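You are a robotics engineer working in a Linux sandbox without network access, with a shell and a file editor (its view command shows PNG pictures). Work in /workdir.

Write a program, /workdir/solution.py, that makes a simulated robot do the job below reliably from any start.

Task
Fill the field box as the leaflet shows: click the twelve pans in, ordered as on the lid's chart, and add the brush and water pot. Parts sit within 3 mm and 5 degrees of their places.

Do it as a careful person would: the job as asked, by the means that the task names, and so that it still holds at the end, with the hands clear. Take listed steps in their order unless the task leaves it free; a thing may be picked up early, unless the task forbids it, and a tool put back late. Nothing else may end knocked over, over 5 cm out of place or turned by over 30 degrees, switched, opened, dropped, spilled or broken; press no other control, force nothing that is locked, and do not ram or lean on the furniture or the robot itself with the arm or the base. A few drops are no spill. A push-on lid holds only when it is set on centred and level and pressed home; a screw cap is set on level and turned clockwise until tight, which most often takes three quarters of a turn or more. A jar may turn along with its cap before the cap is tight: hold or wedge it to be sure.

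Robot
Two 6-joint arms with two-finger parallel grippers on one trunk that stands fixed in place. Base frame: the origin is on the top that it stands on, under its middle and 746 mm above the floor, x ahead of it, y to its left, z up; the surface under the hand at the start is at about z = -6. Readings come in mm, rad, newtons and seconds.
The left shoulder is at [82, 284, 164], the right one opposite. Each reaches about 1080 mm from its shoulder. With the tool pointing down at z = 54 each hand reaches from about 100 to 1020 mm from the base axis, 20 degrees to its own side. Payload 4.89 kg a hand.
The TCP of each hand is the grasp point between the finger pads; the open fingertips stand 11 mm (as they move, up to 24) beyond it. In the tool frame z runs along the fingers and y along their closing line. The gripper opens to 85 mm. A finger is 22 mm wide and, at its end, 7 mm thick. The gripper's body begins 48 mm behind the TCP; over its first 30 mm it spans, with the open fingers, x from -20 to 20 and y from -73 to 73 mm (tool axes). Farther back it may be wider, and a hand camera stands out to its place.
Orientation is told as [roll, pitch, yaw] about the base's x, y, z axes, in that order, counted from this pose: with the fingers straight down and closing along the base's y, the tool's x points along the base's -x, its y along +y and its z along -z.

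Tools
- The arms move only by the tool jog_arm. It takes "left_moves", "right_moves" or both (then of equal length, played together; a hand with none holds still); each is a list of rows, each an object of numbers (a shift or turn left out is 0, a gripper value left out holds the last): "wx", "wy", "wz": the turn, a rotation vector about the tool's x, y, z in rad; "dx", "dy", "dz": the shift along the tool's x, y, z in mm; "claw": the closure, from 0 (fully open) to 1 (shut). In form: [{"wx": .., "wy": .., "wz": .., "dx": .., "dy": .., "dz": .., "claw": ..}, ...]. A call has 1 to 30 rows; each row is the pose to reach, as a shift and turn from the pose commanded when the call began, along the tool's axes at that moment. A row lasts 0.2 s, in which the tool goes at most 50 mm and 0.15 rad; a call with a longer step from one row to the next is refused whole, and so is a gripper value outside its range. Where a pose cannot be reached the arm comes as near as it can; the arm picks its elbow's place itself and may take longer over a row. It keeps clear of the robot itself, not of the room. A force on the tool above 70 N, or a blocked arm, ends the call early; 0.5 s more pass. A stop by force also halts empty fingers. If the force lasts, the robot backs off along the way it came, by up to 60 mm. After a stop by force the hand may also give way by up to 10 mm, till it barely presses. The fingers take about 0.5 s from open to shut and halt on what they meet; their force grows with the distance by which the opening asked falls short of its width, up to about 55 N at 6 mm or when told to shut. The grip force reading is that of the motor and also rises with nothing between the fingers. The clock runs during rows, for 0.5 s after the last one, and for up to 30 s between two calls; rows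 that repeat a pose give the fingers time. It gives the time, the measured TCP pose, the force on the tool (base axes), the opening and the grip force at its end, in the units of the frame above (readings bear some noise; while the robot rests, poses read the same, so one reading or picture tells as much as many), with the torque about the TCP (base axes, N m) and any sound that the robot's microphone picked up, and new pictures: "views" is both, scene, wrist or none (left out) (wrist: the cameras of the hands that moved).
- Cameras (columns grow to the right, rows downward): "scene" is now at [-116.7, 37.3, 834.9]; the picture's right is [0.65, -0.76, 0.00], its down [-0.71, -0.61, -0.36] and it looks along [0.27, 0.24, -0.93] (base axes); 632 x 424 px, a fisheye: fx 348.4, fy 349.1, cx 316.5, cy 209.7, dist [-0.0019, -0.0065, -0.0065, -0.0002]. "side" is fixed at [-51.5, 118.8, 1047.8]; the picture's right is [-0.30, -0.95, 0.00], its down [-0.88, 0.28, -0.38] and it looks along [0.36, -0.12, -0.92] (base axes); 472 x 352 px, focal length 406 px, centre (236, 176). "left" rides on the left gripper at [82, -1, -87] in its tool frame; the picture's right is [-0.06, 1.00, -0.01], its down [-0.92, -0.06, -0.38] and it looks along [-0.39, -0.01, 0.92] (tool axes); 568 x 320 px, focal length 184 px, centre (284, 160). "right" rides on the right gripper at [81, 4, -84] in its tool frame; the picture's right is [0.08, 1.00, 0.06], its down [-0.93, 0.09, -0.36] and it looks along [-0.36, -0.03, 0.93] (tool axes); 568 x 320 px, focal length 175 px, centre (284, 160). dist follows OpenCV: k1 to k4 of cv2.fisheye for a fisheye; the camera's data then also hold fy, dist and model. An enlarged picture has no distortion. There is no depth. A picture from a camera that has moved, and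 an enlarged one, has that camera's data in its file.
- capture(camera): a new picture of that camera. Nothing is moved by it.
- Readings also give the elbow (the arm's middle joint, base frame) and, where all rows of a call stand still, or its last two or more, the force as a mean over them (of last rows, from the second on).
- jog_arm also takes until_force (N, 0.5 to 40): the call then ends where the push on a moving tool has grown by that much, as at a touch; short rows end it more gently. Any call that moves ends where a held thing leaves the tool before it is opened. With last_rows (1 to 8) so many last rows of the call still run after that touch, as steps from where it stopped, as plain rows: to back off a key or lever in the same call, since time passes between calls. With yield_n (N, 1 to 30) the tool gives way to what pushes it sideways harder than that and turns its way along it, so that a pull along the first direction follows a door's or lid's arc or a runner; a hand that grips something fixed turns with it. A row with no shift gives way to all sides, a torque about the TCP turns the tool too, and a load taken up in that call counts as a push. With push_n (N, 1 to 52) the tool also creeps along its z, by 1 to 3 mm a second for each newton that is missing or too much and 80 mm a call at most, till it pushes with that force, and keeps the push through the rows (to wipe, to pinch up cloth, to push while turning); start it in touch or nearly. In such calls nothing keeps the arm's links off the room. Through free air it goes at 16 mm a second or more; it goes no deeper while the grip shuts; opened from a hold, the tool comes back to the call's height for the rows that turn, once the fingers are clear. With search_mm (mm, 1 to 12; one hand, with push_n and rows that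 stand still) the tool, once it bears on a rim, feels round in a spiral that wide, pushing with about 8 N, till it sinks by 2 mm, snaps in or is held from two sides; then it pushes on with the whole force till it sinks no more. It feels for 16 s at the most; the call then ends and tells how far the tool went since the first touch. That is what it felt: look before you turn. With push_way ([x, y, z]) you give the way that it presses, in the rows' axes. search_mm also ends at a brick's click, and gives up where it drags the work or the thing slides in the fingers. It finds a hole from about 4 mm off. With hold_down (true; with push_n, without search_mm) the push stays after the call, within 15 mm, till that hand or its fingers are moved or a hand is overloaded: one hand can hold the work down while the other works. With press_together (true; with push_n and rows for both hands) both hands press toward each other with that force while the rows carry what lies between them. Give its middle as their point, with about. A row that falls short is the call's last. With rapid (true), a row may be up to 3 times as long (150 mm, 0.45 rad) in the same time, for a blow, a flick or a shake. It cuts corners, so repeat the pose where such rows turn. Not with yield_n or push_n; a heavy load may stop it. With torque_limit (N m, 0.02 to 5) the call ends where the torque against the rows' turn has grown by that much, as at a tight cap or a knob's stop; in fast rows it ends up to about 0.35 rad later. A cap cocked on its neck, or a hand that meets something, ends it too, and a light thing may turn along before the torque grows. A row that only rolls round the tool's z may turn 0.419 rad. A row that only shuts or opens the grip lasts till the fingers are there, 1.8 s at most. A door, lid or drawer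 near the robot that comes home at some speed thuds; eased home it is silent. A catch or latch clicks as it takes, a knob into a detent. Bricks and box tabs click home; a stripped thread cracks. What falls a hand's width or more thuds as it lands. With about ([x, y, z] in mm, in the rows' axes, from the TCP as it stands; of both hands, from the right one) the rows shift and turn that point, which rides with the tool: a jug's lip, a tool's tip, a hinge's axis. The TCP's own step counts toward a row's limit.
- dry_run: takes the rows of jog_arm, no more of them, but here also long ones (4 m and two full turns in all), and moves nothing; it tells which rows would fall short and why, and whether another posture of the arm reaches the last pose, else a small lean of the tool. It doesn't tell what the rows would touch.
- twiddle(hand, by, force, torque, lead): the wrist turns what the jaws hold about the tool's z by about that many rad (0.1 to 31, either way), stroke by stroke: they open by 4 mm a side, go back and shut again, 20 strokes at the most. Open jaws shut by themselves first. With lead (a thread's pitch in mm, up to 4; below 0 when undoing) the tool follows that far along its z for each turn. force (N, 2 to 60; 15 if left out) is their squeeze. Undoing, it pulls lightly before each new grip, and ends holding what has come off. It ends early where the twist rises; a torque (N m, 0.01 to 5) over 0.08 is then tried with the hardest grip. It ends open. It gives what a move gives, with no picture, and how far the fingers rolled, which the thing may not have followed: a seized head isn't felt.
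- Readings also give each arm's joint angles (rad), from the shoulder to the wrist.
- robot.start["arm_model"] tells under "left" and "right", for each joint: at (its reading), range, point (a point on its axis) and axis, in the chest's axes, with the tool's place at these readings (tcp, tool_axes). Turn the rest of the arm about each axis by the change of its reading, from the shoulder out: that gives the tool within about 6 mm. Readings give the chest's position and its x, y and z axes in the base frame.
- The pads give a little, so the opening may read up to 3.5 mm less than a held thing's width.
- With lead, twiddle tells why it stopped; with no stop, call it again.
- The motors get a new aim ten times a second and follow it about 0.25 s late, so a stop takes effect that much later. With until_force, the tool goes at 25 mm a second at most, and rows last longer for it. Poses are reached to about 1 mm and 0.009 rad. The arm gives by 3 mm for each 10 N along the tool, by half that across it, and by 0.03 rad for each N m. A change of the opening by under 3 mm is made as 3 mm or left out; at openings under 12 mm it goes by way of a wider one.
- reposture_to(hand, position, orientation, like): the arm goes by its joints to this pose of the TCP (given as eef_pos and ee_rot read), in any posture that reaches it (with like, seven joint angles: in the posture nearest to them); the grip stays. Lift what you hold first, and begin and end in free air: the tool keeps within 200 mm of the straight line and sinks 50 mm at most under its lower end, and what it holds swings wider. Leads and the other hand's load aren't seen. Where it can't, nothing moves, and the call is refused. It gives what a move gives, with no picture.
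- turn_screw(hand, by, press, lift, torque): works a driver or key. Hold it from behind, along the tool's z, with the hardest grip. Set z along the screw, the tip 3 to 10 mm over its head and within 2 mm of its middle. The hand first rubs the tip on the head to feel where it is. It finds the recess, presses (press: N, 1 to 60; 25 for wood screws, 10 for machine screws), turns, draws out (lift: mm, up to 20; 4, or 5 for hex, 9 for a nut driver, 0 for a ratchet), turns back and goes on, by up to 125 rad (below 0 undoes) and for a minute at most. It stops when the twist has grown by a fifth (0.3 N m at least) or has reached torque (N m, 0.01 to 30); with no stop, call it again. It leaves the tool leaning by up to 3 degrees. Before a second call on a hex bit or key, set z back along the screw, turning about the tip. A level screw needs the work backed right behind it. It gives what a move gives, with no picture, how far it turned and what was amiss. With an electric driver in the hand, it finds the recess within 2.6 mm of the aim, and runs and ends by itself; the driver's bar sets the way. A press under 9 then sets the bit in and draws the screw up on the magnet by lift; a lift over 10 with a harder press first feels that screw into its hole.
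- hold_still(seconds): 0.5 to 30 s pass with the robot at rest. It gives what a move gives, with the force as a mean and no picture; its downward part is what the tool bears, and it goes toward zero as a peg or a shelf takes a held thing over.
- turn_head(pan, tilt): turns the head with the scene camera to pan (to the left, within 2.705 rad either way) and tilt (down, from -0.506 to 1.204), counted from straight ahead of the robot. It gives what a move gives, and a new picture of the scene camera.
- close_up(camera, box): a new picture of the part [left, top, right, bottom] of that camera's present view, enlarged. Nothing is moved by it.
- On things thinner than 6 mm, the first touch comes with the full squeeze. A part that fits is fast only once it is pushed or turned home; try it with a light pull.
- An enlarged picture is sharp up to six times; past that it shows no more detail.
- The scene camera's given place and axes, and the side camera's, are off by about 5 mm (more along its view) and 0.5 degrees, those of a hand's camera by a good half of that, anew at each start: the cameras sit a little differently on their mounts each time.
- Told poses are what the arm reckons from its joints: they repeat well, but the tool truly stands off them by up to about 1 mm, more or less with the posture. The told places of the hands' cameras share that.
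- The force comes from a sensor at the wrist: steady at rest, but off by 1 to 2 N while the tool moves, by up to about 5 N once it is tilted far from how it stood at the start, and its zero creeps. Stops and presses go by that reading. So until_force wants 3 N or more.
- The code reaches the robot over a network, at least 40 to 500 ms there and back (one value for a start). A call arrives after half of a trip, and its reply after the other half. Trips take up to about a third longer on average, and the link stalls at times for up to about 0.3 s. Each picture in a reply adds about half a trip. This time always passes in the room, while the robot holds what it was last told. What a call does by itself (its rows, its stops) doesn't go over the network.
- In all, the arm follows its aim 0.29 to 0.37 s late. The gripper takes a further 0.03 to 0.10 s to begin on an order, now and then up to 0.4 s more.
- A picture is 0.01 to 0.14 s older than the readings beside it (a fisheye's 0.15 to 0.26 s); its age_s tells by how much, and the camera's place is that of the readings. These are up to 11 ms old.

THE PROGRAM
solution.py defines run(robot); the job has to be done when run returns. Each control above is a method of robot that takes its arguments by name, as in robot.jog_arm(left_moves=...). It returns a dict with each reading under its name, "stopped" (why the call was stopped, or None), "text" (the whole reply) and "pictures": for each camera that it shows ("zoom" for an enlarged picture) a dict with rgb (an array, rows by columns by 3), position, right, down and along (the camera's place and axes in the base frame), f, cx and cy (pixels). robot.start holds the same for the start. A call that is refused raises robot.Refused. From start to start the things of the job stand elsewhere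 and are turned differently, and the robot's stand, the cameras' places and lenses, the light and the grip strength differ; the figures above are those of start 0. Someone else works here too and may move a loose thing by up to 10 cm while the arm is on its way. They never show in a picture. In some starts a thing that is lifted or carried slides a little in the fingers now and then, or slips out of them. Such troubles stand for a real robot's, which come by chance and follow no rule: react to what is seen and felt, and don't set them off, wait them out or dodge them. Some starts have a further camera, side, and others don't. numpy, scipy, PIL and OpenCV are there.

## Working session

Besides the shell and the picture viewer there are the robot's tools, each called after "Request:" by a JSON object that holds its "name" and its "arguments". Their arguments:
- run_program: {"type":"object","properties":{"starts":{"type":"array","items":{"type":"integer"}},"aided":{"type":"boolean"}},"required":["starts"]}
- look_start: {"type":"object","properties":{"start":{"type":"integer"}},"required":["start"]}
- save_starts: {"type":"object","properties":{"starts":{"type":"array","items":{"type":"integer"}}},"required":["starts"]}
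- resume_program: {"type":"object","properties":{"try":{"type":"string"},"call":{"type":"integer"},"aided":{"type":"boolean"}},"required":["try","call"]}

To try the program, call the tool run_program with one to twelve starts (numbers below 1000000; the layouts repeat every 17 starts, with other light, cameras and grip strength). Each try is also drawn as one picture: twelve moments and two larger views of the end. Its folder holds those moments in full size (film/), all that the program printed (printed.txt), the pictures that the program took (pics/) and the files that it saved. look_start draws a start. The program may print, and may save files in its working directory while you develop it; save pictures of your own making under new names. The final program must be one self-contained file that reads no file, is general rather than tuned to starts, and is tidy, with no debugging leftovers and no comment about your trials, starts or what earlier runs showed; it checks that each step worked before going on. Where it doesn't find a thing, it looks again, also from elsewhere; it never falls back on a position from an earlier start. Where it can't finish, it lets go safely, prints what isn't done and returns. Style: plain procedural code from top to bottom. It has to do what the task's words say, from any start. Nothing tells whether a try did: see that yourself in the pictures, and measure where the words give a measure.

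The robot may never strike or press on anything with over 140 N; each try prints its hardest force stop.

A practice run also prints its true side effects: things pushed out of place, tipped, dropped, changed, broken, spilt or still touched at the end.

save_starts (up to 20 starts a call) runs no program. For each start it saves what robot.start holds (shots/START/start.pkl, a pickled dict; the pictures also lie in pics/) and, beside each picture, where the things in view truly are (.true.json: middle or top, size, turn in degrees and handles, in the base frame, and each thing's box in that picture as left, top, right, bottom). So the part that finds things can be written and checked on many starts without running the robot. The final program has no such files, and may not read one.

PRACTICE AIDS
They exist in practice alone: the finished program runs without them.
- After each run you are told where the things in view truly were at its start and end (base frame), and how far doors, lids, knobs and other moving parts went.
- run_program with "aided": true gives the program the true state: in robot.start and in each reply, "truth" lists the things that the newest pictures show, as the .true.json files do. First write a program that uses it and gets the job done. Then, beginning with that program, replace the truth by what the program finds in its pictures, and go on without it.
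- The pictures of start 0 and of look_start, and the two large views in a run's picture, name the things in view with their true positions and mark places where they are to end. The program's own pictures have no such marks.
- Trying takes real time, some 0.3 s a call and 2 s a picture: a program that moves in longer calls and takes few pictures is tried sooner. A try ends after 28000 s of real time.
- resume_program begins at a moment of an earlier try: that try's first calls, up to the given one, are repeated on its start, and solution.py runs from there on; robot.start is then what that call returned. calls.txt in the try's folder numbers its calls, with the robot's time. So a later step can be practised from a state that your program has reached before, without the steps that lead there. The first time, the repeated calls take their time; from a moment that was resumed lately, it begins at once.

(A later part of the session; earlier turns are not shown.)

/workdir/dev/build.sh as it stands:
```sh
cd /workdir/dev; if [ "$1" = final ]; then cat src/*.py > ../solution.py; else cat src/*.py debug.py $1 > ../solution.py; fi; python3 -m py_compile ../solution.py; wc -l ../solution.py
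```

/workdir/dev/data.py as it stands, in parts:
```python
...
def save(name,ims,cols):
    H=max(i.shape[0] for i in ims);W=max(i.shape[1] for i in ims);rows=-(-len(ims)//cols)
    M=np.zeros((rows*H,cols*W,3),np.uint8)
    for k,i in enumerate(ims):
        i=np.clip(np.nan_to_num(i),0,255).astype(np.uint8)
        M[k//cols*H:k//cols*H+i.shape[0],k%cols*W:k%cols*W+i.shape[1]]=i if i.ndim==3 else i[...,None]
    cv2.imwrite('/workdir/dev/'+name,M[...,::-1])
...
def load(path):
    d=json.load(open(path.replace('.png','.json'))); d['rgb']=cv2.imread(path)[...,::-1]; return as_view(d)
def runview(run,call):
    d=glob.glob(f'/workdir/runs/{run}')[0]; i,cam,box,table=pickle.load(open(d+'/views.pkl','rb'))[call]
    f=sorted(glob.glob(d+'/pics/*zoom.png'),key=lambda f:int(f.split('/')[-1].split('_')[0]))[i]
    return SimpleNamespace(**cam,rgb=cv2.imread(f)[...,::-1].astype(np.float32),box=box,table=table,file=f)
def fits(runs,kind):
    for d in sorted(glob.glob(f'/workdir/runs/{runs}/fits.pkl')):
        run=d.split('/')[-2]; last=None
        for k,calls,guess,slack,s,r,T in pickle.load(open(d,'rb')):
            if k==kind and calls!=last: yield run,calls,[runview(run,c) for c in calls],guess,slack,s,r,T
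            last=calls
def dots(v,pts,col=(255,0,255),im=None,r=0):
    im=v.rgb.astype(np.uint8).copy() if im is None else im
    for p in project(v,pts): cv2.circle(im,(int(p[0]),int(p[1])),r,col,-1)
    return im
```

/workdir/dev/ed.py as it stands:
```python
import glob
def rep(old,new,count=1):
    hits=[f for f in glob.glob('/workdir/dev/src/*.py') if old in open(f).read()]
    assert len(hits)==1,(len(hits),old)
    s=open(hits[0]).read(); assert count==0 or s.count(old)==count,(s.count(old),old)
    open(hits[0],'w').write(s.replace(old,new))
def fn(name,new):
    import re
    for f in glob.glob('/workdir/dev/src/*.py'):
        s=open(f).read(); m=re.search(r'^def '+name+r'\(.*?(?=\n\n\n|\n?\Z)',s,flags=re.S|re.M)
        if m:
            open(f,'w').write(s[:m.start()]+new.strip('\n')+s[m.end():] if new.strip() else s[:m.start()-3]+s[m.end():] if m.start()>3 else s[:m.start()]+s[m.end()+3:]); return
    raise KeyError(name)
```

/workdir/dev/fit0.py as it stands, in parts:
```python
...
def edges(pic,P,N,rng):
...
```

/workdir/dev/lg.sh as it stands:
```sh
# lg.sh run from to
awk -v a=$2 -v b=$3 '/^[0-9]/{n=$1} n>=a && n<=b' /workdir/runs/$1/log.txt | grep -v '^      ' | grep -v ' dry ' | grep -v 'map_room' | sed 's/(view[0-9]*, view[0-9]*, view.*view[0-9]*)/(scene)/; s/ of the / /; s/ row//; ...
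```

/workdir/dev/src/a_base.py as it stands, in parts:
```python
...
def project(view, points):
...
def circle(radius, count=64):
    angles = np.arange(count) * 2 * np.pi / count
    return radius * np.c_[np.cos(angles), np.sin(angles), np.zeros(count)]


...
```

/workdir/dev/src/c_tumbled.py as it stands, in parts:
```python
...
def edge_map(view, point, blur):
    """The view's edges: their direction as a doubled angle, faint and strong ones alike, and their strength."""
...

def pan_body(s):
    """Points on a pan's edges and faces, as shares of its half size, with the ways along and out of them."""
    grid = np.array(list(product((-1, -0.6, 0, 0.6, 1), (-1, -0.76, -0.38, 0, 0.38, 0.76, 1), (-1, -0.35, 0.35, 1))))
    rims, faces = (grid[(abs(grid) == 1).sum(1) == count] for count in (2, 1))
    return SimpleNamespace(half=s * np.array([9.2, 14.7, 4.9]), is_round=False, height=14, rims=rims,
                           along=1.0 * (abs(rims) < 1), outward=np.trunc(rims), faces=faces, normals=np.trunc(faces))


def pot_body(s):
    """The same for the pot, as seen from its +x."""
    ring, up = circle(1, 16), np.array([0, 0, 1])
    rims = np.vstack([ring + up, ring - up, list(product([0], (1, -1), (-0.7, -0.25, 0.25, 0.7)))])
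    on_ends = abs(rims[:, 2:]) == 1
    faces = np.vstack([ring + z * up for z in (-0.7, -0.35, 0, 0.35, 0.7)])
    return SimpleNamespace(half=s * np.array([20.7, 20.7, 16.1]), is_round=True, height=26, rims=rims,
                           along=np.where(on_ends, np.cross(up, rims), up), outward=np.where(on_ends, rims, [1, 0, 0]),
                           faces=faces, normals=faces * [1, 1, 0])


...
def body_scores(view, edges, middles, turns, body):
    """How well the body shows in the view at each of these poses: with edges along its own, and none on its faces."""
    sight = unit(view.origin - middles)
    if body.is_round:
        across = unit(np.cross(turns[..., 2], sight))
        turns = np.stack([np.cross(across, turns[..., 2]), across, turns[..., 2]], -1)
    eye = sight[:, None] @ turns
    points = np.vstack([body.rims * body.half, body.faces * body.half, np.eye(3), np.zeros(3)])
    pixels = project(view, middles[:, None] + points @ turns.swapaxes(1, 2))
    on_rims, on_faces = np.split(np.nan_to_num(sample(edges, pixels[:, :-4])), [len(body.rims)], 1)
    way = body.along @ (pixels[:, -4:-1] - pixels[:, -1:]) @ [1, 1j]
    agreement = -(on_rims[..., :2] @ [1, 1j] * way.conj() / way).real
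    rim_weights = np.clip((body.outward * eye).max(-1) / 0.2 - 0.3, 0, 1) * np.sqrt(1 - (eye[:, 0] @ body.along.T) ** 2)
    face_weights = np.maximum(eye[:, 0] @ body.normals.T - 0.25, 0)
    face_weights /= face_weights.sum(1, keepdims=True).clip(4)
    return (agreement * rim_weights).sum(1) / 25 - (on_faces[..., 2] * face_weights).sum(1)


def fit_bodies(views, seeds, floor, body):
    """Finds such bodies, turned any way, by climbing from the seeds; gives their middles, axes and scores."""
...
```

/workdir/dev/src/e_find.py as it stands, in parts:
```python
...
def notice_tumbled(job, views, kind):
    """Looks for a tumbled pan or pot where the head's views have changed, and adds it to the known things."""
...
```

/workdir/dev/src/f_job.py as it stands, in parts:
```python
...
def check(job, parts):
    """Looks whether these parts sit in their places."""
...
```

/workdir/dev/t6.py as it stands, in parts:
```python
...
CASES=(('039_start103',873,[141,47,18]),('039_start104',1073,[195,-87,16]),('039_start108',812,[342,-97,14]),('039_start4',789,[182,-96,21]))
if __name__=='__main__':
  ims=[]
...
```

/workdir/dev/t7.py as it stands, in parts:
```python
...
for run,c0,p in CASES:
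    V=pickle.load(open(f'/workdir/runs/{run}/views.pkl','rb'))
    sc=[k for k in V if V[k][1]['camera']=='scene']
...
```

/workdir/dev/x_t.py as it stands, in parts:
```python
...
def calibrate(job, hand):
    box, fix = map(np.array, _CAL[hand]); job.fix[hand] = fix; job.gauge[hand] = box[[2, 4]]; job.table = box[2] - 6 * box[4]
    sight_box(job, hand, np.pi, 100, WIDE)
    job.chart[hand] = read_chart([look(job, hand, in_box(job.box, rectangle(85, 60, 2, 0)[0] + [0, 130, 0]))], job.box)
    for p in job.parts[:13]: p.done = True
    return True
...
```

```bash
cd /workdir/dev; sh lg.sh 040_start103 0 30 150 | head -5; sed -i 's/job.table = box\[2\] - 6 \* box\[4\]$/job.table = box[2] - 6 * box[4]; job.box = box/' mkres.py; python3 mkres.py 039_start103 7; sh build.sh x_t.py; cat > pl.sh <<'E'
sh /workdir/dev/lg.sh $1 ${2:-30} ${3:-5000} 400 | grep 'LANDED\|inspect\|blocks\|tumbled\|MISSED\|STOP\|check\|approach\|held\|lower' | sed 's/notice_tumbled.*TRUE/NT/; s/approach grip/a/; s/ lean / l/; s/ slide / s/; s/ yaw / /; s/ERR [a-z ]*\[/E[/; s/lower \(left\|right\) \[\([^ ]* [^ ]*\) [^]]*\] [0-9.]* ->/lower \2 >/; s/check.*->/check/' | awk '/ a (left|right)/{if(p=="inspect")print; p="a"; next} {p=$2; print}' | cut -c1-130
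E
```

```text
13 find_box -> True [448.0 34.0 0.0 1.676 1.000] (14.1s)
16 follow_box (view16) 0 None -> True [440.0 26.0 2.0 1.676 0.981] 
19 follow_box (view19) -> True [442.0 26.0 2.0 1.676 0.981] 
22 sight_box left 3.14 100 85 -> view22 [440.1 24.2 2.0 1.667 0.981] 
28 sight_box right 3.14 100 85 -> view28 [441.0 24.2 2.9 1.653 0.981] 
resume at 705
1593 ../solution.py
```

Request:
{"name": "resume_program", "arguments": {"try": "039_start103", "call": 705, "aided": true}}

```text
start 103: the program crashed; ended at 1424 s after 334 calls; force stops 0; side effects: none; picture: runs/041_start103/film.png
truly, at the start (base frame, mm): field box middle [317.0, -16.0, 7.0], turned -84.0 degrees; travel brush middle [376.0, 241.0, 13.0], turned 29.0 degrees; steel water pot middle [328.0, -352.0, 20.0], turned 167.0 degrees; primrose paint pan middle [167.0, -103.0, 2.0], turned 154.0 degrees; marigold paint pan middle [289.0, -254.0, 8.0], turned 100.0 degrees; vermilion paint pan middle [301.0, -303.0, 8.0], turned -54.0 degrees; magenta paint pan middle [364.0, -310.0, 8.0], turned 151.0 degrees; violet paint pan middle [230.0, 364.0, 2.0], turned -106.0 degrees; cobalt paint pan middle [353.0, 184.0, 8.0], turned 171.0 degrees; turquoise paint pan middle [104.0, -62.0, 2.0], turned -45.0 degrees; leaf green paint pan middle [297.0, 248.0, 8.0], turned 94.0 degrees; buff paint pan middle [468.0, -214.0, 2.0], turned 146.0 degrees; sepia paint pan middle [350.0, -246.0, 8.0], turned 21.0 degrees; slate paint pan middle [207.0, 188.0, 8.0], turned 5.0 degrees; lamp black paint pan middle [459.0, 168.0, 2.0], turned 22.0 degrees; field box leaflet middle [615.0, 15.0, 129.0], turned -88.0 degrees
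truly, at the end (base frame, mm): field box middle [317.0, -12.0, 7.0], turned -85.0 degrees; travel brush middle [315.0, 13.0, 14.0], turned -85.0 degrees; steel water pot middle [409.0, -108.0, 18.0], turned -90.0 degrees; primrose paint pan middle [339.0, 73.0, 8.0], turned -85.0 degrees; marigold paint pan middle [341.0, 50.0, 8.0], turned 95.0 degrees; vermilion paint pan middle [343.0, 27.0, 8.0], turned -85.0 degrees; magenta paint pan middle [345.0, 4.0, 8.0], turned 95.0 degrees; violet paint pan middle [347.0, -19.0, 8.0], turned -85.0 degrees; cobalt paint pan middle [349.0, -42.0, 8.0], turned 95.0 degrees; turquoise paint pan middle [280.0, 68.0, 8.0], turned 96.0 degrees; leaf green paint pan middle [282.0, 44.0, 8.0], turned 95.0 degrees; buff paint pan middle [284.0, 21.0, 8.0], turned 95.0 degrees; sepia paint pan middle [286.0, -2.0, 8.0], turned 95.0 degrees; slate paint pan middle [288.0, -25.0, 8.0], turned -85.0 degrees; lamp black paint pan middle [290.0, -48.0, 8.0], turned 95.0 degrees; pan tray middle [297.0, 224.0, 6.0], turned -88.0 degrees
truly, parts that move: field box lid turns from 0 (shut) to 180 (open) degrees: 180 at the start, 180 to 180 on the way, 180 at the end
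Traceback (most recent call last):
  File "solution.py", line 1522, in run
    try: _run(robot)
         ~~~~^^^^^^^
  File "solution.py", line 1438, in run
    attempt(job, fill_in, part)
    ~~~~~~~^^^^^^^^^^^^^^^^^^^^
  File "solution.py", line 1424, in attempt
    step(job, *details)
    ~~~~^^^^^^^^^^^^^^^
  File "solution.py", line 1571, in fill_in
    if not part.done: _fill2(job, part)
                      ~~~~~~^^^^^^^^^^^
  File "solution.py", line 1474, in g
    t = _time.process_time(); r = fn(*a, **k); t = _time.process_time() - t
                                  ~~^^^^^^^^^
  File "solution.py", line 1389, in fill_in
    if pick_up(job, part, search(job, part)) and put_in(job, part):
                          ~~~~~~^^^^^^^^^^^
  File "solution.py", line 937, in search
    for views, centre, half in [] if found() else overviews(job):
                               ^^^^^^^^^^^^^^^^^^^^^^^^^^^^^^^^^
  File "solution.py", line 1592, in overviews
    if _OV[0] > 1: raise SystemError('lost')
                   ^^^^^^^^^^^^^^^^^^^^^^^^^
SystemError: lost
```

```bash
cd /workdir; sh dev/pl.sh 041_start103 | head -100
```

```text
49 inspect pot[301.0 -364.4 36.6 0 0 0] E[1.0 -0.4 1.3] -166 tilt 0 
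51 a right w41 0.00 l0 s0 sp 10 rise 0 True 
53 lower 301.0 -364.4 > -0.24 
62 LANDED pot [287.0, -117.0, 19.0] 22 [127.5 -38.5 16.1]
80 inspect None (3.7s)
80 MISSED
97 inspect None (3.8s)
97 MISSED
115 inspect None (3.8s)
115 MISSED
123 inspect pot[281.8 -119.0 37.3 0 0 0] E[-5.2 -2.0 3.0] 125 tilt 22 
125 a right w41 0.00 l0 s0 sp 10 rise 0 True 
127 lower 281.8 -119.0 > 0.46 
136 LANDED pot [409.0, -108.0, 18.0] 90 [128.5 83.8 15.1]
162 inspect None (4.0s)
162 MISSED
189 inspect None (3.9s)
189 MISSED
218 inspect None (3.9s)
218 MISSED
229 blocks (view228) 435 (pot[410.6 -107.9 37.8 0 0.219 0.408] E[-1.5 -1.2 4.9] 113 tilt 90, 0.34)
229 NT [('steel', [409.0, -108.0, 18.0], 90)]
247 inspect None (2.1s)
247 MISSED
258 blocks (view257) 434 (wall[418.6 -106.2 42.1 -0 0.693 -0.066] E[-3.5 2.7 8.3] 86 tilt 90, 0.28)
258 NT [('steel', [409.0, -108.0, 18.0], 90)]
276 inspect None (2.0s)
276 MISSED
317 inspect None (3.8s)
317 MISSED
```

```bash
cd /workdir/dev; cat > t8.py <<'E'
from data import *
def last_views(run,call,n=5):
    V=pickle.load(open(f'/workdir/runs/{run}/views.pkl','rb'))
    return [runview(run,k) for k in V if call-17<k<=call and V[k][1]['camera']!='scene'][-n:]
if __name__=='__main__':
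  ims=[]
  print(pickle.load(open('/workdir/runs/041_start103/fits.pkl','rb'))[0][-1]['steel water pot'])
  for call,p in ((247,[409,-108,18]),(276,[409,-108,18])):
    vs=last_views('041_start103',call); s=vs[0].box[4]; body=pot_body(s)
    seeds=np.array(p)+np.array(list(product(range(-8, 9, 4), range(-8, 9, 4), range(-5, 6, 5))))
    m,t,sc=fit_bodies(vs,seeds,vs[0].table,body)
    print(len(vs),s,vs[0].table,[(m[i],t[i][:,2],sc[i].round(2)) for i in range(3)])
    T=Rotation.from_euler('y',90,degrees=True).as_matrix()
    for v in vs[-2:]:
        e=edge_map(v,np.array(p),0.3)
        q=project(v,np.array(p)); r=45*v.f/np.linalg.norm(v.origin-p)
        for im in (dots(v,m[0]+(body.rims*body.half)@t[0].T,r=1).astype(np.float32),np.dstack([np.hypot(e[...,0],e[...,1])*255,e[...,2]*255,0*e[...,2]])):
            ims.append(cv2.resize(cv2.getRectSubPix(im,(int(2*r),int(2*r)),tuple(map(float,q))),(280,280)))
  save('a.png',ims,4)
E
python3 t8.py
```

```text
{'name': 'steel water pot', 'centre': [300.0, -364.0, 20.0], 'size': [41.0, 41.0, 34.0], 'yaw': 166.0, 'tilt': 0, 'foot_top_z': [3.0, 36.0]}
5 0.981 -2.986 [(array([ 411.65, -106.31,   12.82]), array([ 0.05, -0.02,  1.  ]), np.float64(0.11)), (array([ 413.52, -107.99,   14.42]), array([-0.08, -0.11,  0.99]), np.float64(0.09)), (array([ 410.62, -108.47,   15.73]), array([0.08, 0.13, 0.99]), np.float64(0.09))]
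5 0.981 -2.986 [(array([ 424.11, -115.46,   21.1 ]), array([0.08, 0.11, 0.99]), np.float64(0.05)), (array([ 400.44, -108.12,   21.01]), array([ 0.27, -0.1 ,  0.96]), np.float64(0.05)), (array([ 415.7 , -114.49,   12.35]), array([-0.02,  0.  ,  1.  ]), np.float64(0.03))]
```

View /workdir/dev/a.png

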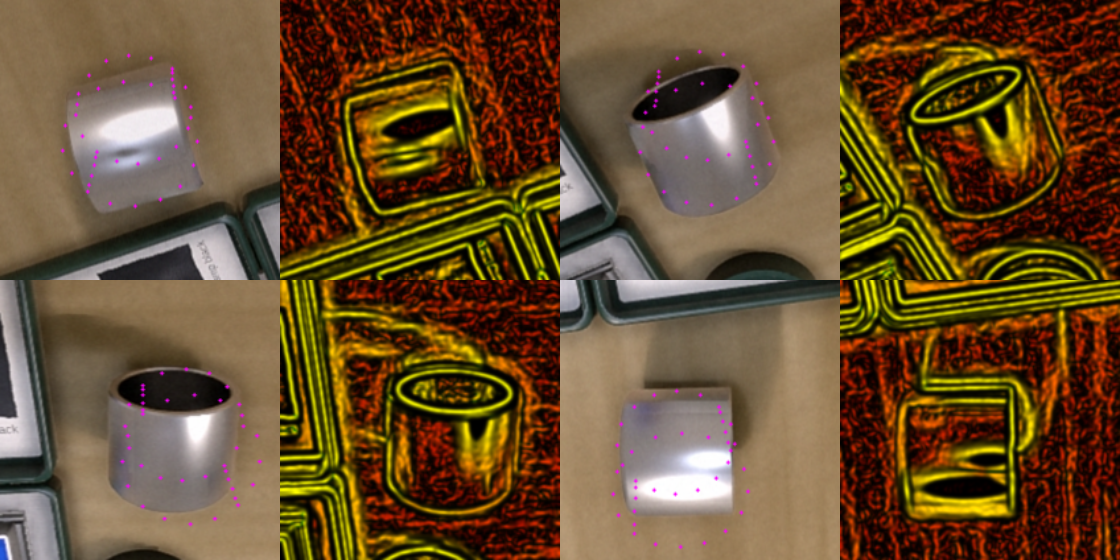

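```bash
cd /workdir/dev; cat > e.py <<'E'
from ed import *
fn('pan_body','''
def pan_body(s):
    """Points on a pan's plain faces and on its edges, as shares of its half size, and the ways along and out of these."""
    grid = np.array(list(product((-1, -0.6, 0, 0.6, 1), (-1, -0.76, -0.38, 0, 0.38, 0.76, 1), (-1, -0.35, 0.35, 1))))
    rims, faces = (grid[(abs(grid) == 1).sum(1) == count] for count in (2, 1))
    return SimpleNamespace(half=s * np.array([9.2, 14.7, 4.9]), is_round=False, height=14, faces=faces, rims=rims,
                           along=1.0 * (abs(rims) < 1), outward=np.trunc(rims))
''')
rep("Points on a pan's plain faces and on its edges, as shares of its half size, and the ways along and out of these.","Points on a pan's faces and edges, as shares of its half size, and the ways along and out of the edges.")
fn('pot_body','''
def pot_body(s):
    """The same for the pot, as seen from its +x. It is too shiny to have a plain face."""
    ring, up = circle(1, 16), np.array([0, 0, 1])
    rims = np.vstack([ring + up, ring - up, list(product([0.1], (1, -1), (-0.7, -0.25, 0.25, 0.7)))])
    on_ends = abs(rims[:, 2:]) == 1
    return SimpleNamespace(half=s * np.array([20.8, 20.8, 16.8]), is_round=True, height=26, faces=rims[:0], rims=rims,
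                           along=np.where(on_ends, np.cross(up, rims), up), outward=np.where(on_ends, rims, [1, 0, 0]))
''')
rep("""eye[:, 0] @ body.normals.T""","""eye[:, 0] @ np.trunc(body.faces).T""")
rep("""face_weights.sum(1, keepdims=True).clip(4)""","""face_weights.sum(1, keepdims=True)""")
E
python3 e.py; cat > t9.py <<'E'
from t8 import *
for call,p in ((247,[409,-108]),(276,[409,-108]),(123,[287,-117]),(80,[325,-100]),(97,[325,-100]),(162,[325,-100]),(218,[325,-100]),(97,[290,-115]),(115,[290,-115]),(162,[315,-50])):
    vs=last_views('041_start103',call); s=vs[0].box[4]; body=pot_body(s)
    seeds=np.r_[p,vs[0].table+26]+np.array(list(product(range(-12, 13, 4), range(-12, 13, 4), range(-8, 13, 5))))
    m,t,sc=fit_bodies(vs,seeds,vs[0].table,body)
    print(call,len(vs),*[f'{m[i]} {t[i][:,2]} {sc[i]:.2f} |' for i in range(2)])
E
python3 t9.py; sh lg.sh 041_start103 62 125 | grep notice; grep -A3 '^7[0-9] notice' ../runs/041_start103/log.txt | cut -c1-120 | head
```

```text
247 5 [ 409.93 -108.06   16.95] [-0.05 -1.    0.02] 0.25 | [ 409.73 -107.75   18.59] [-0.99  0.12  0.04] 0.24 |
276 5 [ 419.38 -109.54   18.46] [0.14 0.98 0.12] 0.19 | [ 418.9  -114.69   14.38] [-0.06 -0.    1.  ] 0.17 |
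123 5 [ 284.95 -116.37   15.44] [-0.07 -0.05  1.  ] 0.25 | [ 279.21 -117.9    21.11] [-0.98 -0.12 -0.15] 0.20 |
80 5 [312.28 -87.48  13.81] [ 0.01 -0.05  1.  ] 0.19 | [ 331.13 -117.32   24.24] [ 0.11 -0.35  0.93] 0.16 |
97 5 [ 315.65 -107.49   17.81] [ 0.99  0.16 -0.  ] 0.13 | [329.03 -89.79  19.24] [ 0.12 -0.99  0.03] 0.12 |
162 5 [316.79 -84.03  13.28] [ 0.03 -0.    1.  ] 0.23 | [315.59 -86.15  14.43] [-0.01  0.06  1.  ] 0.21 |
218 5 [314.94 -87.52  12.87] [-0.02 -0.    1.  ] 0.20 | [312.45 -91.37  17.13] [ 0.06 -1.   -0.01] 0.17 |
97 5 [ 282.68 -114.87   15.31] [ 0.03 -0.13  0.99] 0.24 | [ 285.91 -115.9    16.16] [-0.16 -0.09  0.98] 0.21 |
115 5 [ 278.81 -118.84   16.89] [-0.99 -0.11  0.01] 0.18 | [ 279.29 -111.22   18.37] [ 0.99  0.12 -0.12] 0.17 |
162 5 [295.02 -46.71  19.57] [ 0.91  0.41 -0.02] 0.12 | [303.7  -41.28  17.43] [ 0.14 -0.99  0.05] 0.11 |
70 notice (view70) 2 
88 notice (view88) 2 
105 notice (view105) 2 
123 notice (view123) 1 
70 notice (view70) 2 
      pot[282.0 -118.0 33.3 0.000 0.000 0.000] ERR steel  [-5.0 -1.0 -1.0] 125 tilt 22 
      pot[314.0 -99.0 33.3 0.000 0.000 0.000] ERR steel  [27.0 18.0 -1.0] 125 tilt 22
70    fit pot (view67, view70) moved [-31.2 -19.6 4.0 0.000 0.000 0.000] q 0.54  ERR steel  [-4.2 -1.6 3.0] 125 tilt 22
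```

```bash
cd /workdir/dev; ls; wc -l src/*.py; diff -r src src_v6 | head -400
```

```text
a.png
b.png
build.sh
cal.pkl
chk.py
col.pkl
data.py
debug.py
drops.py
e.py
e1.py
e2.py
e3.py
e4.py
e5.py
e6.py
e7.py
ed.py
fit0.py
last.sh
lg.sh
lib.py
lib2.py
lint.py
m1.png
m2.png
m3.png
mean.npy
mkres.py
mont.py
o1
o2
ortho.py
pf.py
pl.sh
press.py
pv.py
rec.sh
sm.py
src
src_v0
src_v1
src_v2
src_v3
src_v4
src_v5
src_v6
summ.py
summ2.py
summ3.py
t.py
t1.py
t2.py
t3.py
t4.py
t5.py
t6.py
t7.py
t8.py
t9.py
x0.pkl
x_drop.py
x_few.py
x_inj.py
x_inj2.py
x_pot.py
x_t.py
  231 src/a_base.py
  136 src/b_plan.py
  190 src/c_fit.py
  117 src/c_tumbled.py
  125 src/d_way.py
  245 src/e_find.py
  399 src/f_job.py
 1443 total
diff -r src/a_base.py src_v6/a_base.py
36,38c36,37
< # A pan that has tumbled shows its back, a flank or an end, and the pot its wall; it is rolled on about its y till it
< # is the right way up.
< Shape = namedtuple('Shape', 'upright ends width height grip_depth turns slides')
---
> # A pan that has tumbled shows its back, a flank or an end, and is rolled on about its y till the paint is up.
> Shape = namedtuple('Shape', 'ends width height grip_depth turns slides')
40,46c39,44
<     'pan': Shape('pan', (-9.5, 9.5), 30, 10.4, 5.2, 4, (0, 2.5, -2.5, 5, -5)),
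<     'brush': Shape('brush', (-56.2, 96.6), 11.4, 5.7, 3, 2, (0, 45, -45)),
<     'pot': Shape('pot', (-21, 21), 42, 32.6, 14, 8, (0,)),
<     'back': Shape('pan', (-9.5, 9.5), 30, 10.4, 6.5, 4, (0, 2.5, -2.5, 5, -5, 11, -11)),
<     'flank': Shape('pan', (-5.2, 5.2), 30, 19, 7.5, 4, (0, 5, -5, 10, -10)),
<     'end': Shape('pan', (-5.2, 5.2), 19, 30, 10, 4, (0, 5, -5)),
<     'wall': Shape('pot', (-16.3, 16.3), 42, 42, 25.5, 4, (0, 5, -5)),
---
>     'pan': Shape((-9.5, 9.5), 30, 10.4, 5.2, 4, (0, 2.5, -2.5, 5, -5)),
>     'brush': Shape((-56.2, 96.6), 11.4, 5.7, 3, 2, (0, 45, -45)),
>     'pot': Shape((-21, 21), 42, 32.6, 14, 8, (0,)),
>     'back': Shape((-9.5, 9.5), 30, 10.4, 6.5, 4, (0, 2.5, -2.5, 5, -5, 11, -11)),
>     'flank': Shape((-5.2, 5.2), 30, 19, 7.5, 4, (0, 5, -5, 10, -10)),
>     'end': Shape((-5.2, 5.2), 19, 30, 10, 4, (0, 5, -5)),
49c47
< ROLLED = {'back': 'flank', 'flank': 'back', 'end': 'back', 'wall': 'pot'}
---
> ROLLED = {'back': 'flank', 'flank': 'back', 'end': 'back'}
55,58d52
< 
< 
< def unit(vectors):
<     return vectors / (np.linalg.norm(vectors, axis=-1, keepdims=True) + 1e-12)
diff -r src/c_tumbled.py src_v6/c_tumbled.py
23,24c23,24
< def pan_body(s):
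<     """Points on a pan's faces and edges, as shares of its half size, and the ways along and out of the edges."""
---
> def block_scores(view, edges, middles, turns, half):
>     """How well each block shows in the view: with edges along its own, and none on its faces."""
27,50c27,30
<     return SimpleNamespace(half=s * np.array([9.2, 14.7, 4.9]), is_round=False, height=14, faces=faces, rims=rims,
<                            along=1.0 * (abs(rims) < 1), outward=np.trunc(rims))
< 
< 
< def pot_body(s):
<     """The same for the pot, as seen from its +x. It is too shiny to have a plain face."""
<     ring, up = circle(1, 16), np.array([0, 0, 1])
<     rims = np.vstack([ring + up, ring - up, list(product([0.1], (1, -1), (-0.7, -0.25, 0.25, 0.7)))])
<     on_ends = abs(rims[:, 2:]) == 1
<     return SimpleNamespace(half=s * np.array([20.8, 20.8, 16.8]), is_round=True, height=26, faces=rims[:0], rims=rims,
<                            along=np.where(on_ends, np.cross(up, rims), up), outward=np.where(on_ends, rims, [1, 0, 0]))
< 
< 
< BODIES = {'pan': pan_body, 'pot': pot_body}
< 
< 
< def body_scores(view, edges, middles, turns, body):
<     """How well the body shows in the view at each of these poses: with edges along its own, and none on its faces."""
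<     sight = unit(view.origin - middles)
<     if body.is_round:
<         across = unit(np.cross(turns[..., 2], sight))
<         turns = np.stack([np.cross(across, turns[..., 2]), across, turns[..., 2]], -1)
<     eye = sight[:, None] @ turns
<     points = np.vstack([body.rims * body.half, body.faces * body.half, np.eye(3), np.zeros(3)])
---
>     along = 1.0 * (abs(rims) < 1)
>     eye = (view.origin - middles)[:, None] @ turns
>     eye /= np.linalg.norm(eye, axis=-1, keepdims=True)
>     points = np.vstack([rims * half, faces * half, np.eye(3), np.zeros(3)])
52,58c32,37
<     on_rims, on_faces = np.split(np.nan_to_num(sample(edges, pixels[:, :-4])), [len(body.rims)], 1)
<     way = body.along @ (pixels[:, -4:-1] - pixels[:, -1:]) @ [1, 1j]
<     agreement = -(on_rims[..., :2] @ [1, 1j] * way.conj() / way).real
<     rim_weights = np.clip((body.outward * eye).max(-1) / 0.2 - 0.3, 0, 1) * np.sqrt(1 - (eye[:, 0] @ body.along.T) ** 2)
<     face_weights = np.maximum(eye[:, 0] @ np.trunc(body.faces).T - 0.25, 0)
<     face_weights /= face_weights.sum(1, keepdims=True)
<     return (agreement * rim_weights).sum(1) / 25 - (on_faces[..., 2] * face_weights).sum(1)
---
>     values = np.nan_to_num(sample(edges, pixels))
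>     way = along @ (pixels[:, -4:-1] - pixels[:, -1:]) @ [1, 1j]
>     on_rims = -(values[:, :len(rims), :2] @ [1, 1j] * way.conj() / way).real
>     rim_weights = np.clip((np.trunc(rims) * eye).max(-1) / 0.2 - 0.3, 0, 1) * np.sqrt(1 - eye[:, 0] ** 2 @ along.T)
>     face_weights = np.maximum(eye[:, 0] @ np.trunc(faces).T - 0.25, 0)
>     return (on_rims * rim_weights).sum(1) / 25 - np.average(values[:, len(rims):-4, 2], 1, face_weights)
61,62c40,42
< def fit_bodies(views, seeds, floor, body):
<     """Finds such bodies, turned any way, by climbing from the seeds; gives their middles, axes and scores."""
---
> def fit_blocks(views, seeds, floor, s):
>     """Finds blocks of a pan's size, turned any way, by climbing from the seeds; gives middles, axes and scores."""
>     half = s * np.array([9.2, 14.7, 4.9])
70,75c50,52
<         seen = np.mean([body_scores(view, edges, middles, turns, body) for view, edges in zip(views, maps)], 0)
<         up = abs(turns[:, 2])
<         if body.is_round:
<             up = np.c_[np.hypot(up[:, 0], up[:, 1]), 0 * seen, up[:, 2]]
<         foot = middles[:, 2] - up @ body.half - floor
<         return seen - 0.1 * np.median(up, 1) - np.maximum(0.003 * foot, -0.03 * (foot + 1))
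---
>         seen = np.mean([block_scores(view, edges, middles, turns, half) for view, edges in zip(views, maps)], 0)
>         foot = middles[:, 2] - abs(turns[:, 2]) @ half - floor
>         return seen - 0.1 * np.sort(abs(turns[:, 2]))[:, 1] - np.maximum(0.003 * foot, -0.03 * (foot + 1))
77d53
<     telling = slice(2 * body.is_round, 3)
83,84c59
<             shifted = middles + steps[:, :3]
<             turned = Rotation.from_rotvec(steps[:, 3:] / (0.87 * body.half[0])).as_matrix() @ turns
---
>             shifted, turned = middles + steps[:, :3], Rotation.from_rotvec(steps[:, 3:] / 8).as_matrix() @ turns
89c64
<         cells = np.c_[middles[order, :2] / 8, 1.4 * abs(turns[order, :, telling]).reshape(len(order), -1)].round()
---
>         cells = np.c_[middles[order, :2] / 8, 1.4 * abs(turns[order]).reshape(-1, 9)].round()
95,103c70,71
< def facing_view(views, pose):
<     return max(views, key=lambda view: placed(inverse(pose), view.origin)[2])
< 
< 
< def as_tumbled(body, middle, turn, yaw, s):
<     """The body as a thing. Of the two ways in which its x may point, it takes the one nearer to the yaw."""
<     if body.is_round:
<         across = unit(np.cross(turn[:, 2], [0, 0, 1]))
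<         turn = np.c_[np.cross(across, turn[:, 2]), across, turn[:, 2]]
---
> def as_tumbled(middle, turn, yaw, s):
>     """The block as a thing. Of the two ways in which its x may point, it takes the one nearer to the yaw."""
105,107c73,75
<     kind = (('wall', 'wall', 'pot') if body.is_round else ('flank', 'end', 'back'))[up]
<     x, z = turn[:, (2, 2, 0)[up]], turn[:, up]
<     x, z = x * np.sign(x @ turn_z(yaw)[:, 0]), z * np.sign(z[2])
---
>     kind, across = (('flank', 2), ('end', 2), ('back', 0))[up]
>     z = turn[:, up] * np.sign(turn[2, up])
>     x = turn[:, across] * np.sign(turn[:, across] @ turn_z(yaw)[:, 0])
110,117d77
< 
< 
< def toward_bottom(views, pose, s):
<     """The pose of a pot on its wall, turned so that x points away from its mouth, which is the darker end."""
<     def brightness(pose):
<         end = chained(pose, np.array([s * SHAPES['wall'].ends[1], 0, -s * SHAPES['wall'].height / 2, 0, np.pi / 2, 0]))
<         return np.percentile(patch(facing_view(views, end), end, 10, 10), 25)
<     return max(pose, chained(pose, level_pose([0, 0, 0], np.pi)), key=brightness)
diff -r src/e_find.py src_v6/e_find.py
74,75c74,76
< def tumbled_things(job, views, body, seeds, yaw):
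<     """The bodies round the seeds that are none of the known things, each with its score, the best first."""
---
> def tumbled_pans(job, views, seeds, yaw):
>     """The blocks round the seeds that are none of the known pans, each with its score, the best first."""
>     s = job.box[4]
79,81c80,82
<     fits = fit_bodies(views, seeds, job.table + 4 * over_box(job, seeds).all(), body)
<     return [(as_tumbled(body, middle, turn, yaw, job.box[4]), score) for middle, turn, score in zip(*fits)
<             if score > 0.2 and cdist([middle], known).min() > 8 and cdist([middle[:2]], seeds[:, :2]).min() < 5]
---
>     blocks = fit_blocks(views, seeds, job.table + 4 * over_box(job, seeds).all(), s)
>     return [(as_tumbled(middle, turn, yaw, s), score) for middle, turn, score in zip(*blocks)
>             if cdist([middle], known).min() > 8 and cdist([middle[:2]], seeds[:, :2]).min() < 5]
88,90c89,91
< def notice_tumbled(job, views, kind):
<     """Looks for a tumbled pan or pot where the head's views have changed, and adds it to the known things."""
<     body, found = BODIES[kind](job.box[4]), []
---
> def notice_tumbled(job, views):
>     """Looks for a tumbled pan where the head's views have changed, and adds it to the known things."""
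>     found = []
92,93c93
<         plans = [plan_of([one], tile + [0, 0, body.height], (175, 165), 1.5) for one in (view, earlier)]
<         seeds = changed_points(*plans)
---
>         seeds = changed_points(*(plan_of([one], tile + [0, 0, 14], (175, 165), 1.5) for one in (view, earlier)))
96,97c96
<             found += [(thing, score) for thing, score in tumbled_things(job, [view], body, seeds, 0)
<                       if on_table(job, view, thing.pose[:3])]
---
>             found += [pair for pair in tumbled_pans(job, [view], seeds, 0) if on_table(job, view, pair[0].pose[:3])]
123,124c122,123
<     """The known thing that belongs in this place, or else a tumbled one, which may turn out to."""
<     tumbled = (thing for thing in job.things if thing.kind in ROLLED and SHAPES[thing.kind].upright == part.kind)
---
>     """The known thing that belongs in this place, or else a tumbled pan, which may turn out to."""
>     tumbled = (thing for thing in job.things if thing.kind in ROLLED and part.kind == 'pan')
141,142c140,141
<             if from_head and may_have_tumbled and part.kind in BODIES and not wanted(job, part):
<                 notice_tumbled(job, views, part.kind)
---
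>             if from_head and may_have_tumbled and part.kind == 'pan' and not wanted(job, part):
>                 notice_tumbled(job, views)
diff -r src/f_job.py src_v6/f_job.py
84,85c84,85
<     """Takes more views from all round, and fits the thing's body to them."""
<     yaw, s = job.pose[hand][5], job.box[4]
---
>     """Takes more views from all round, and fits a block to them."""
>     yaw = job.pose[hand][5]
90,98c90,94
<     body = BODIES[SHAPES[thing.kind].upright](s)
<     spread = np.array(list(product(range(-12, 13, 4), range(-12, 13, 4), range(-8, 13, 5))))
<     seeds = np.r_[thing.pose[:2], job.table + body.height] + spread
<     for found, _ in tumbled_things(job, views, body, seeds, thing.pose[5]):
<         if found.kind == 'wall':
<             found.pose = toward_bottom(views, found.pose, s)
<         if found.kind == 'back':
<             view = facing_view(views, found.pose)
<             top, quality = fit_pan([view], found.pose, [3, 3, 3, 0.2, 0.2, 0.1], s)
---
>     seeds = np.r_[thing.pose[:2], job.table] + np.array(list(product(*[range(-12, 13, 4)] * 2, range(6, 27, 5))))
>     for found, score in tumbled_pans(job, views, seeds, thing.pose[5]):
>         if score > 0.2:
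>             view = max(views, key=lambda view: placed(inverse(found.pose), view.origin)[2])
>             top, quality = fit_pan([view], found.pose, [3, 3, 3, 0.2, 0.2, 0.1], job.box[4])
100c96
<             if quality > 0.7 and found.gaps.min() < 0.2:
---
>             if found.kind == 'back' and quality > 0.7 and found.gaps.min() < 0.2:
102,103c98,99
<         job.things.append(found)
<         return found
---
>             job.things.append(found)
>             return found
119c115
<     kind, reach = SHAPES[thing.kind].upright, 18 if thing.kind in ROLLED else 30
---
>     kind, reach = ('pan', 18) if thing.kind in ROLLED else (thing.kind, 30)
122,123c118,120
<     found = measure_upright(job, views, found) if found and apart(found.pose, thing.pose) < reach else None
<     if not found and kind in BODIES and (thing.kind in ROLLED or from_slips(job, thing) < 120 or doubts_on(job, thing)):
---
>     if found and apart(found.pose, thing.pose) < reach:
>         found = measure_upright(job, views, found)
>     elif thing.kind in ROLLED or kind == 'pan' and (from_slips(job, thing) < 120 or doubts_on(job, thing)):
124a122,123
>     else:
>         found = None
200c199
<     hand, thing, s = job.held.grip.hand, job.held.thing, job.box[4]
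---
>     hand, thing = job.held.grip.hand, job.held.thing
204c203
<     height = job.table + s * (shape.height * np.cos(roll) + shape.ends[1] * np.sin(roll))
---
>     height = job.table + job.box[4] * (shape.height * np.cos(roll) + shape.ends[1] * np.sin(roll))
225,227c224,225
<                 middle = placed(chained(job.pose[hand], job.held.pose), [0, 0, -s * shape.height / 2])
<                 thing.kind, thing.rims = ROLLED[thing.kind] if roll else thing.kind, NOWHERE
<                 thing.pose = raised(level_pose(middle, yaw), s * SHAPES[thing.kind].height / 2)
---
>                 thing.pose, thing.rims = level_pose(placed(job.pose[hand], job.held.pose[:3]), yaw), NOWHERE
>                 thing.kind = ROLLED[thing.kind] if roll else thing.kind
339,340c337
<     moved = apart(job.box, job.earlier.box) + 150 * abs(wrap(job.box[3] - job.earlier.box[3]))
<     if moved > 4 or part.kind == 'pot' and match(job, part):
---
>     if apart(job.box, job.earlier.box) + 150 * abs(wrap(job.box[3] - job.earlier.box[3])) > 4:
```

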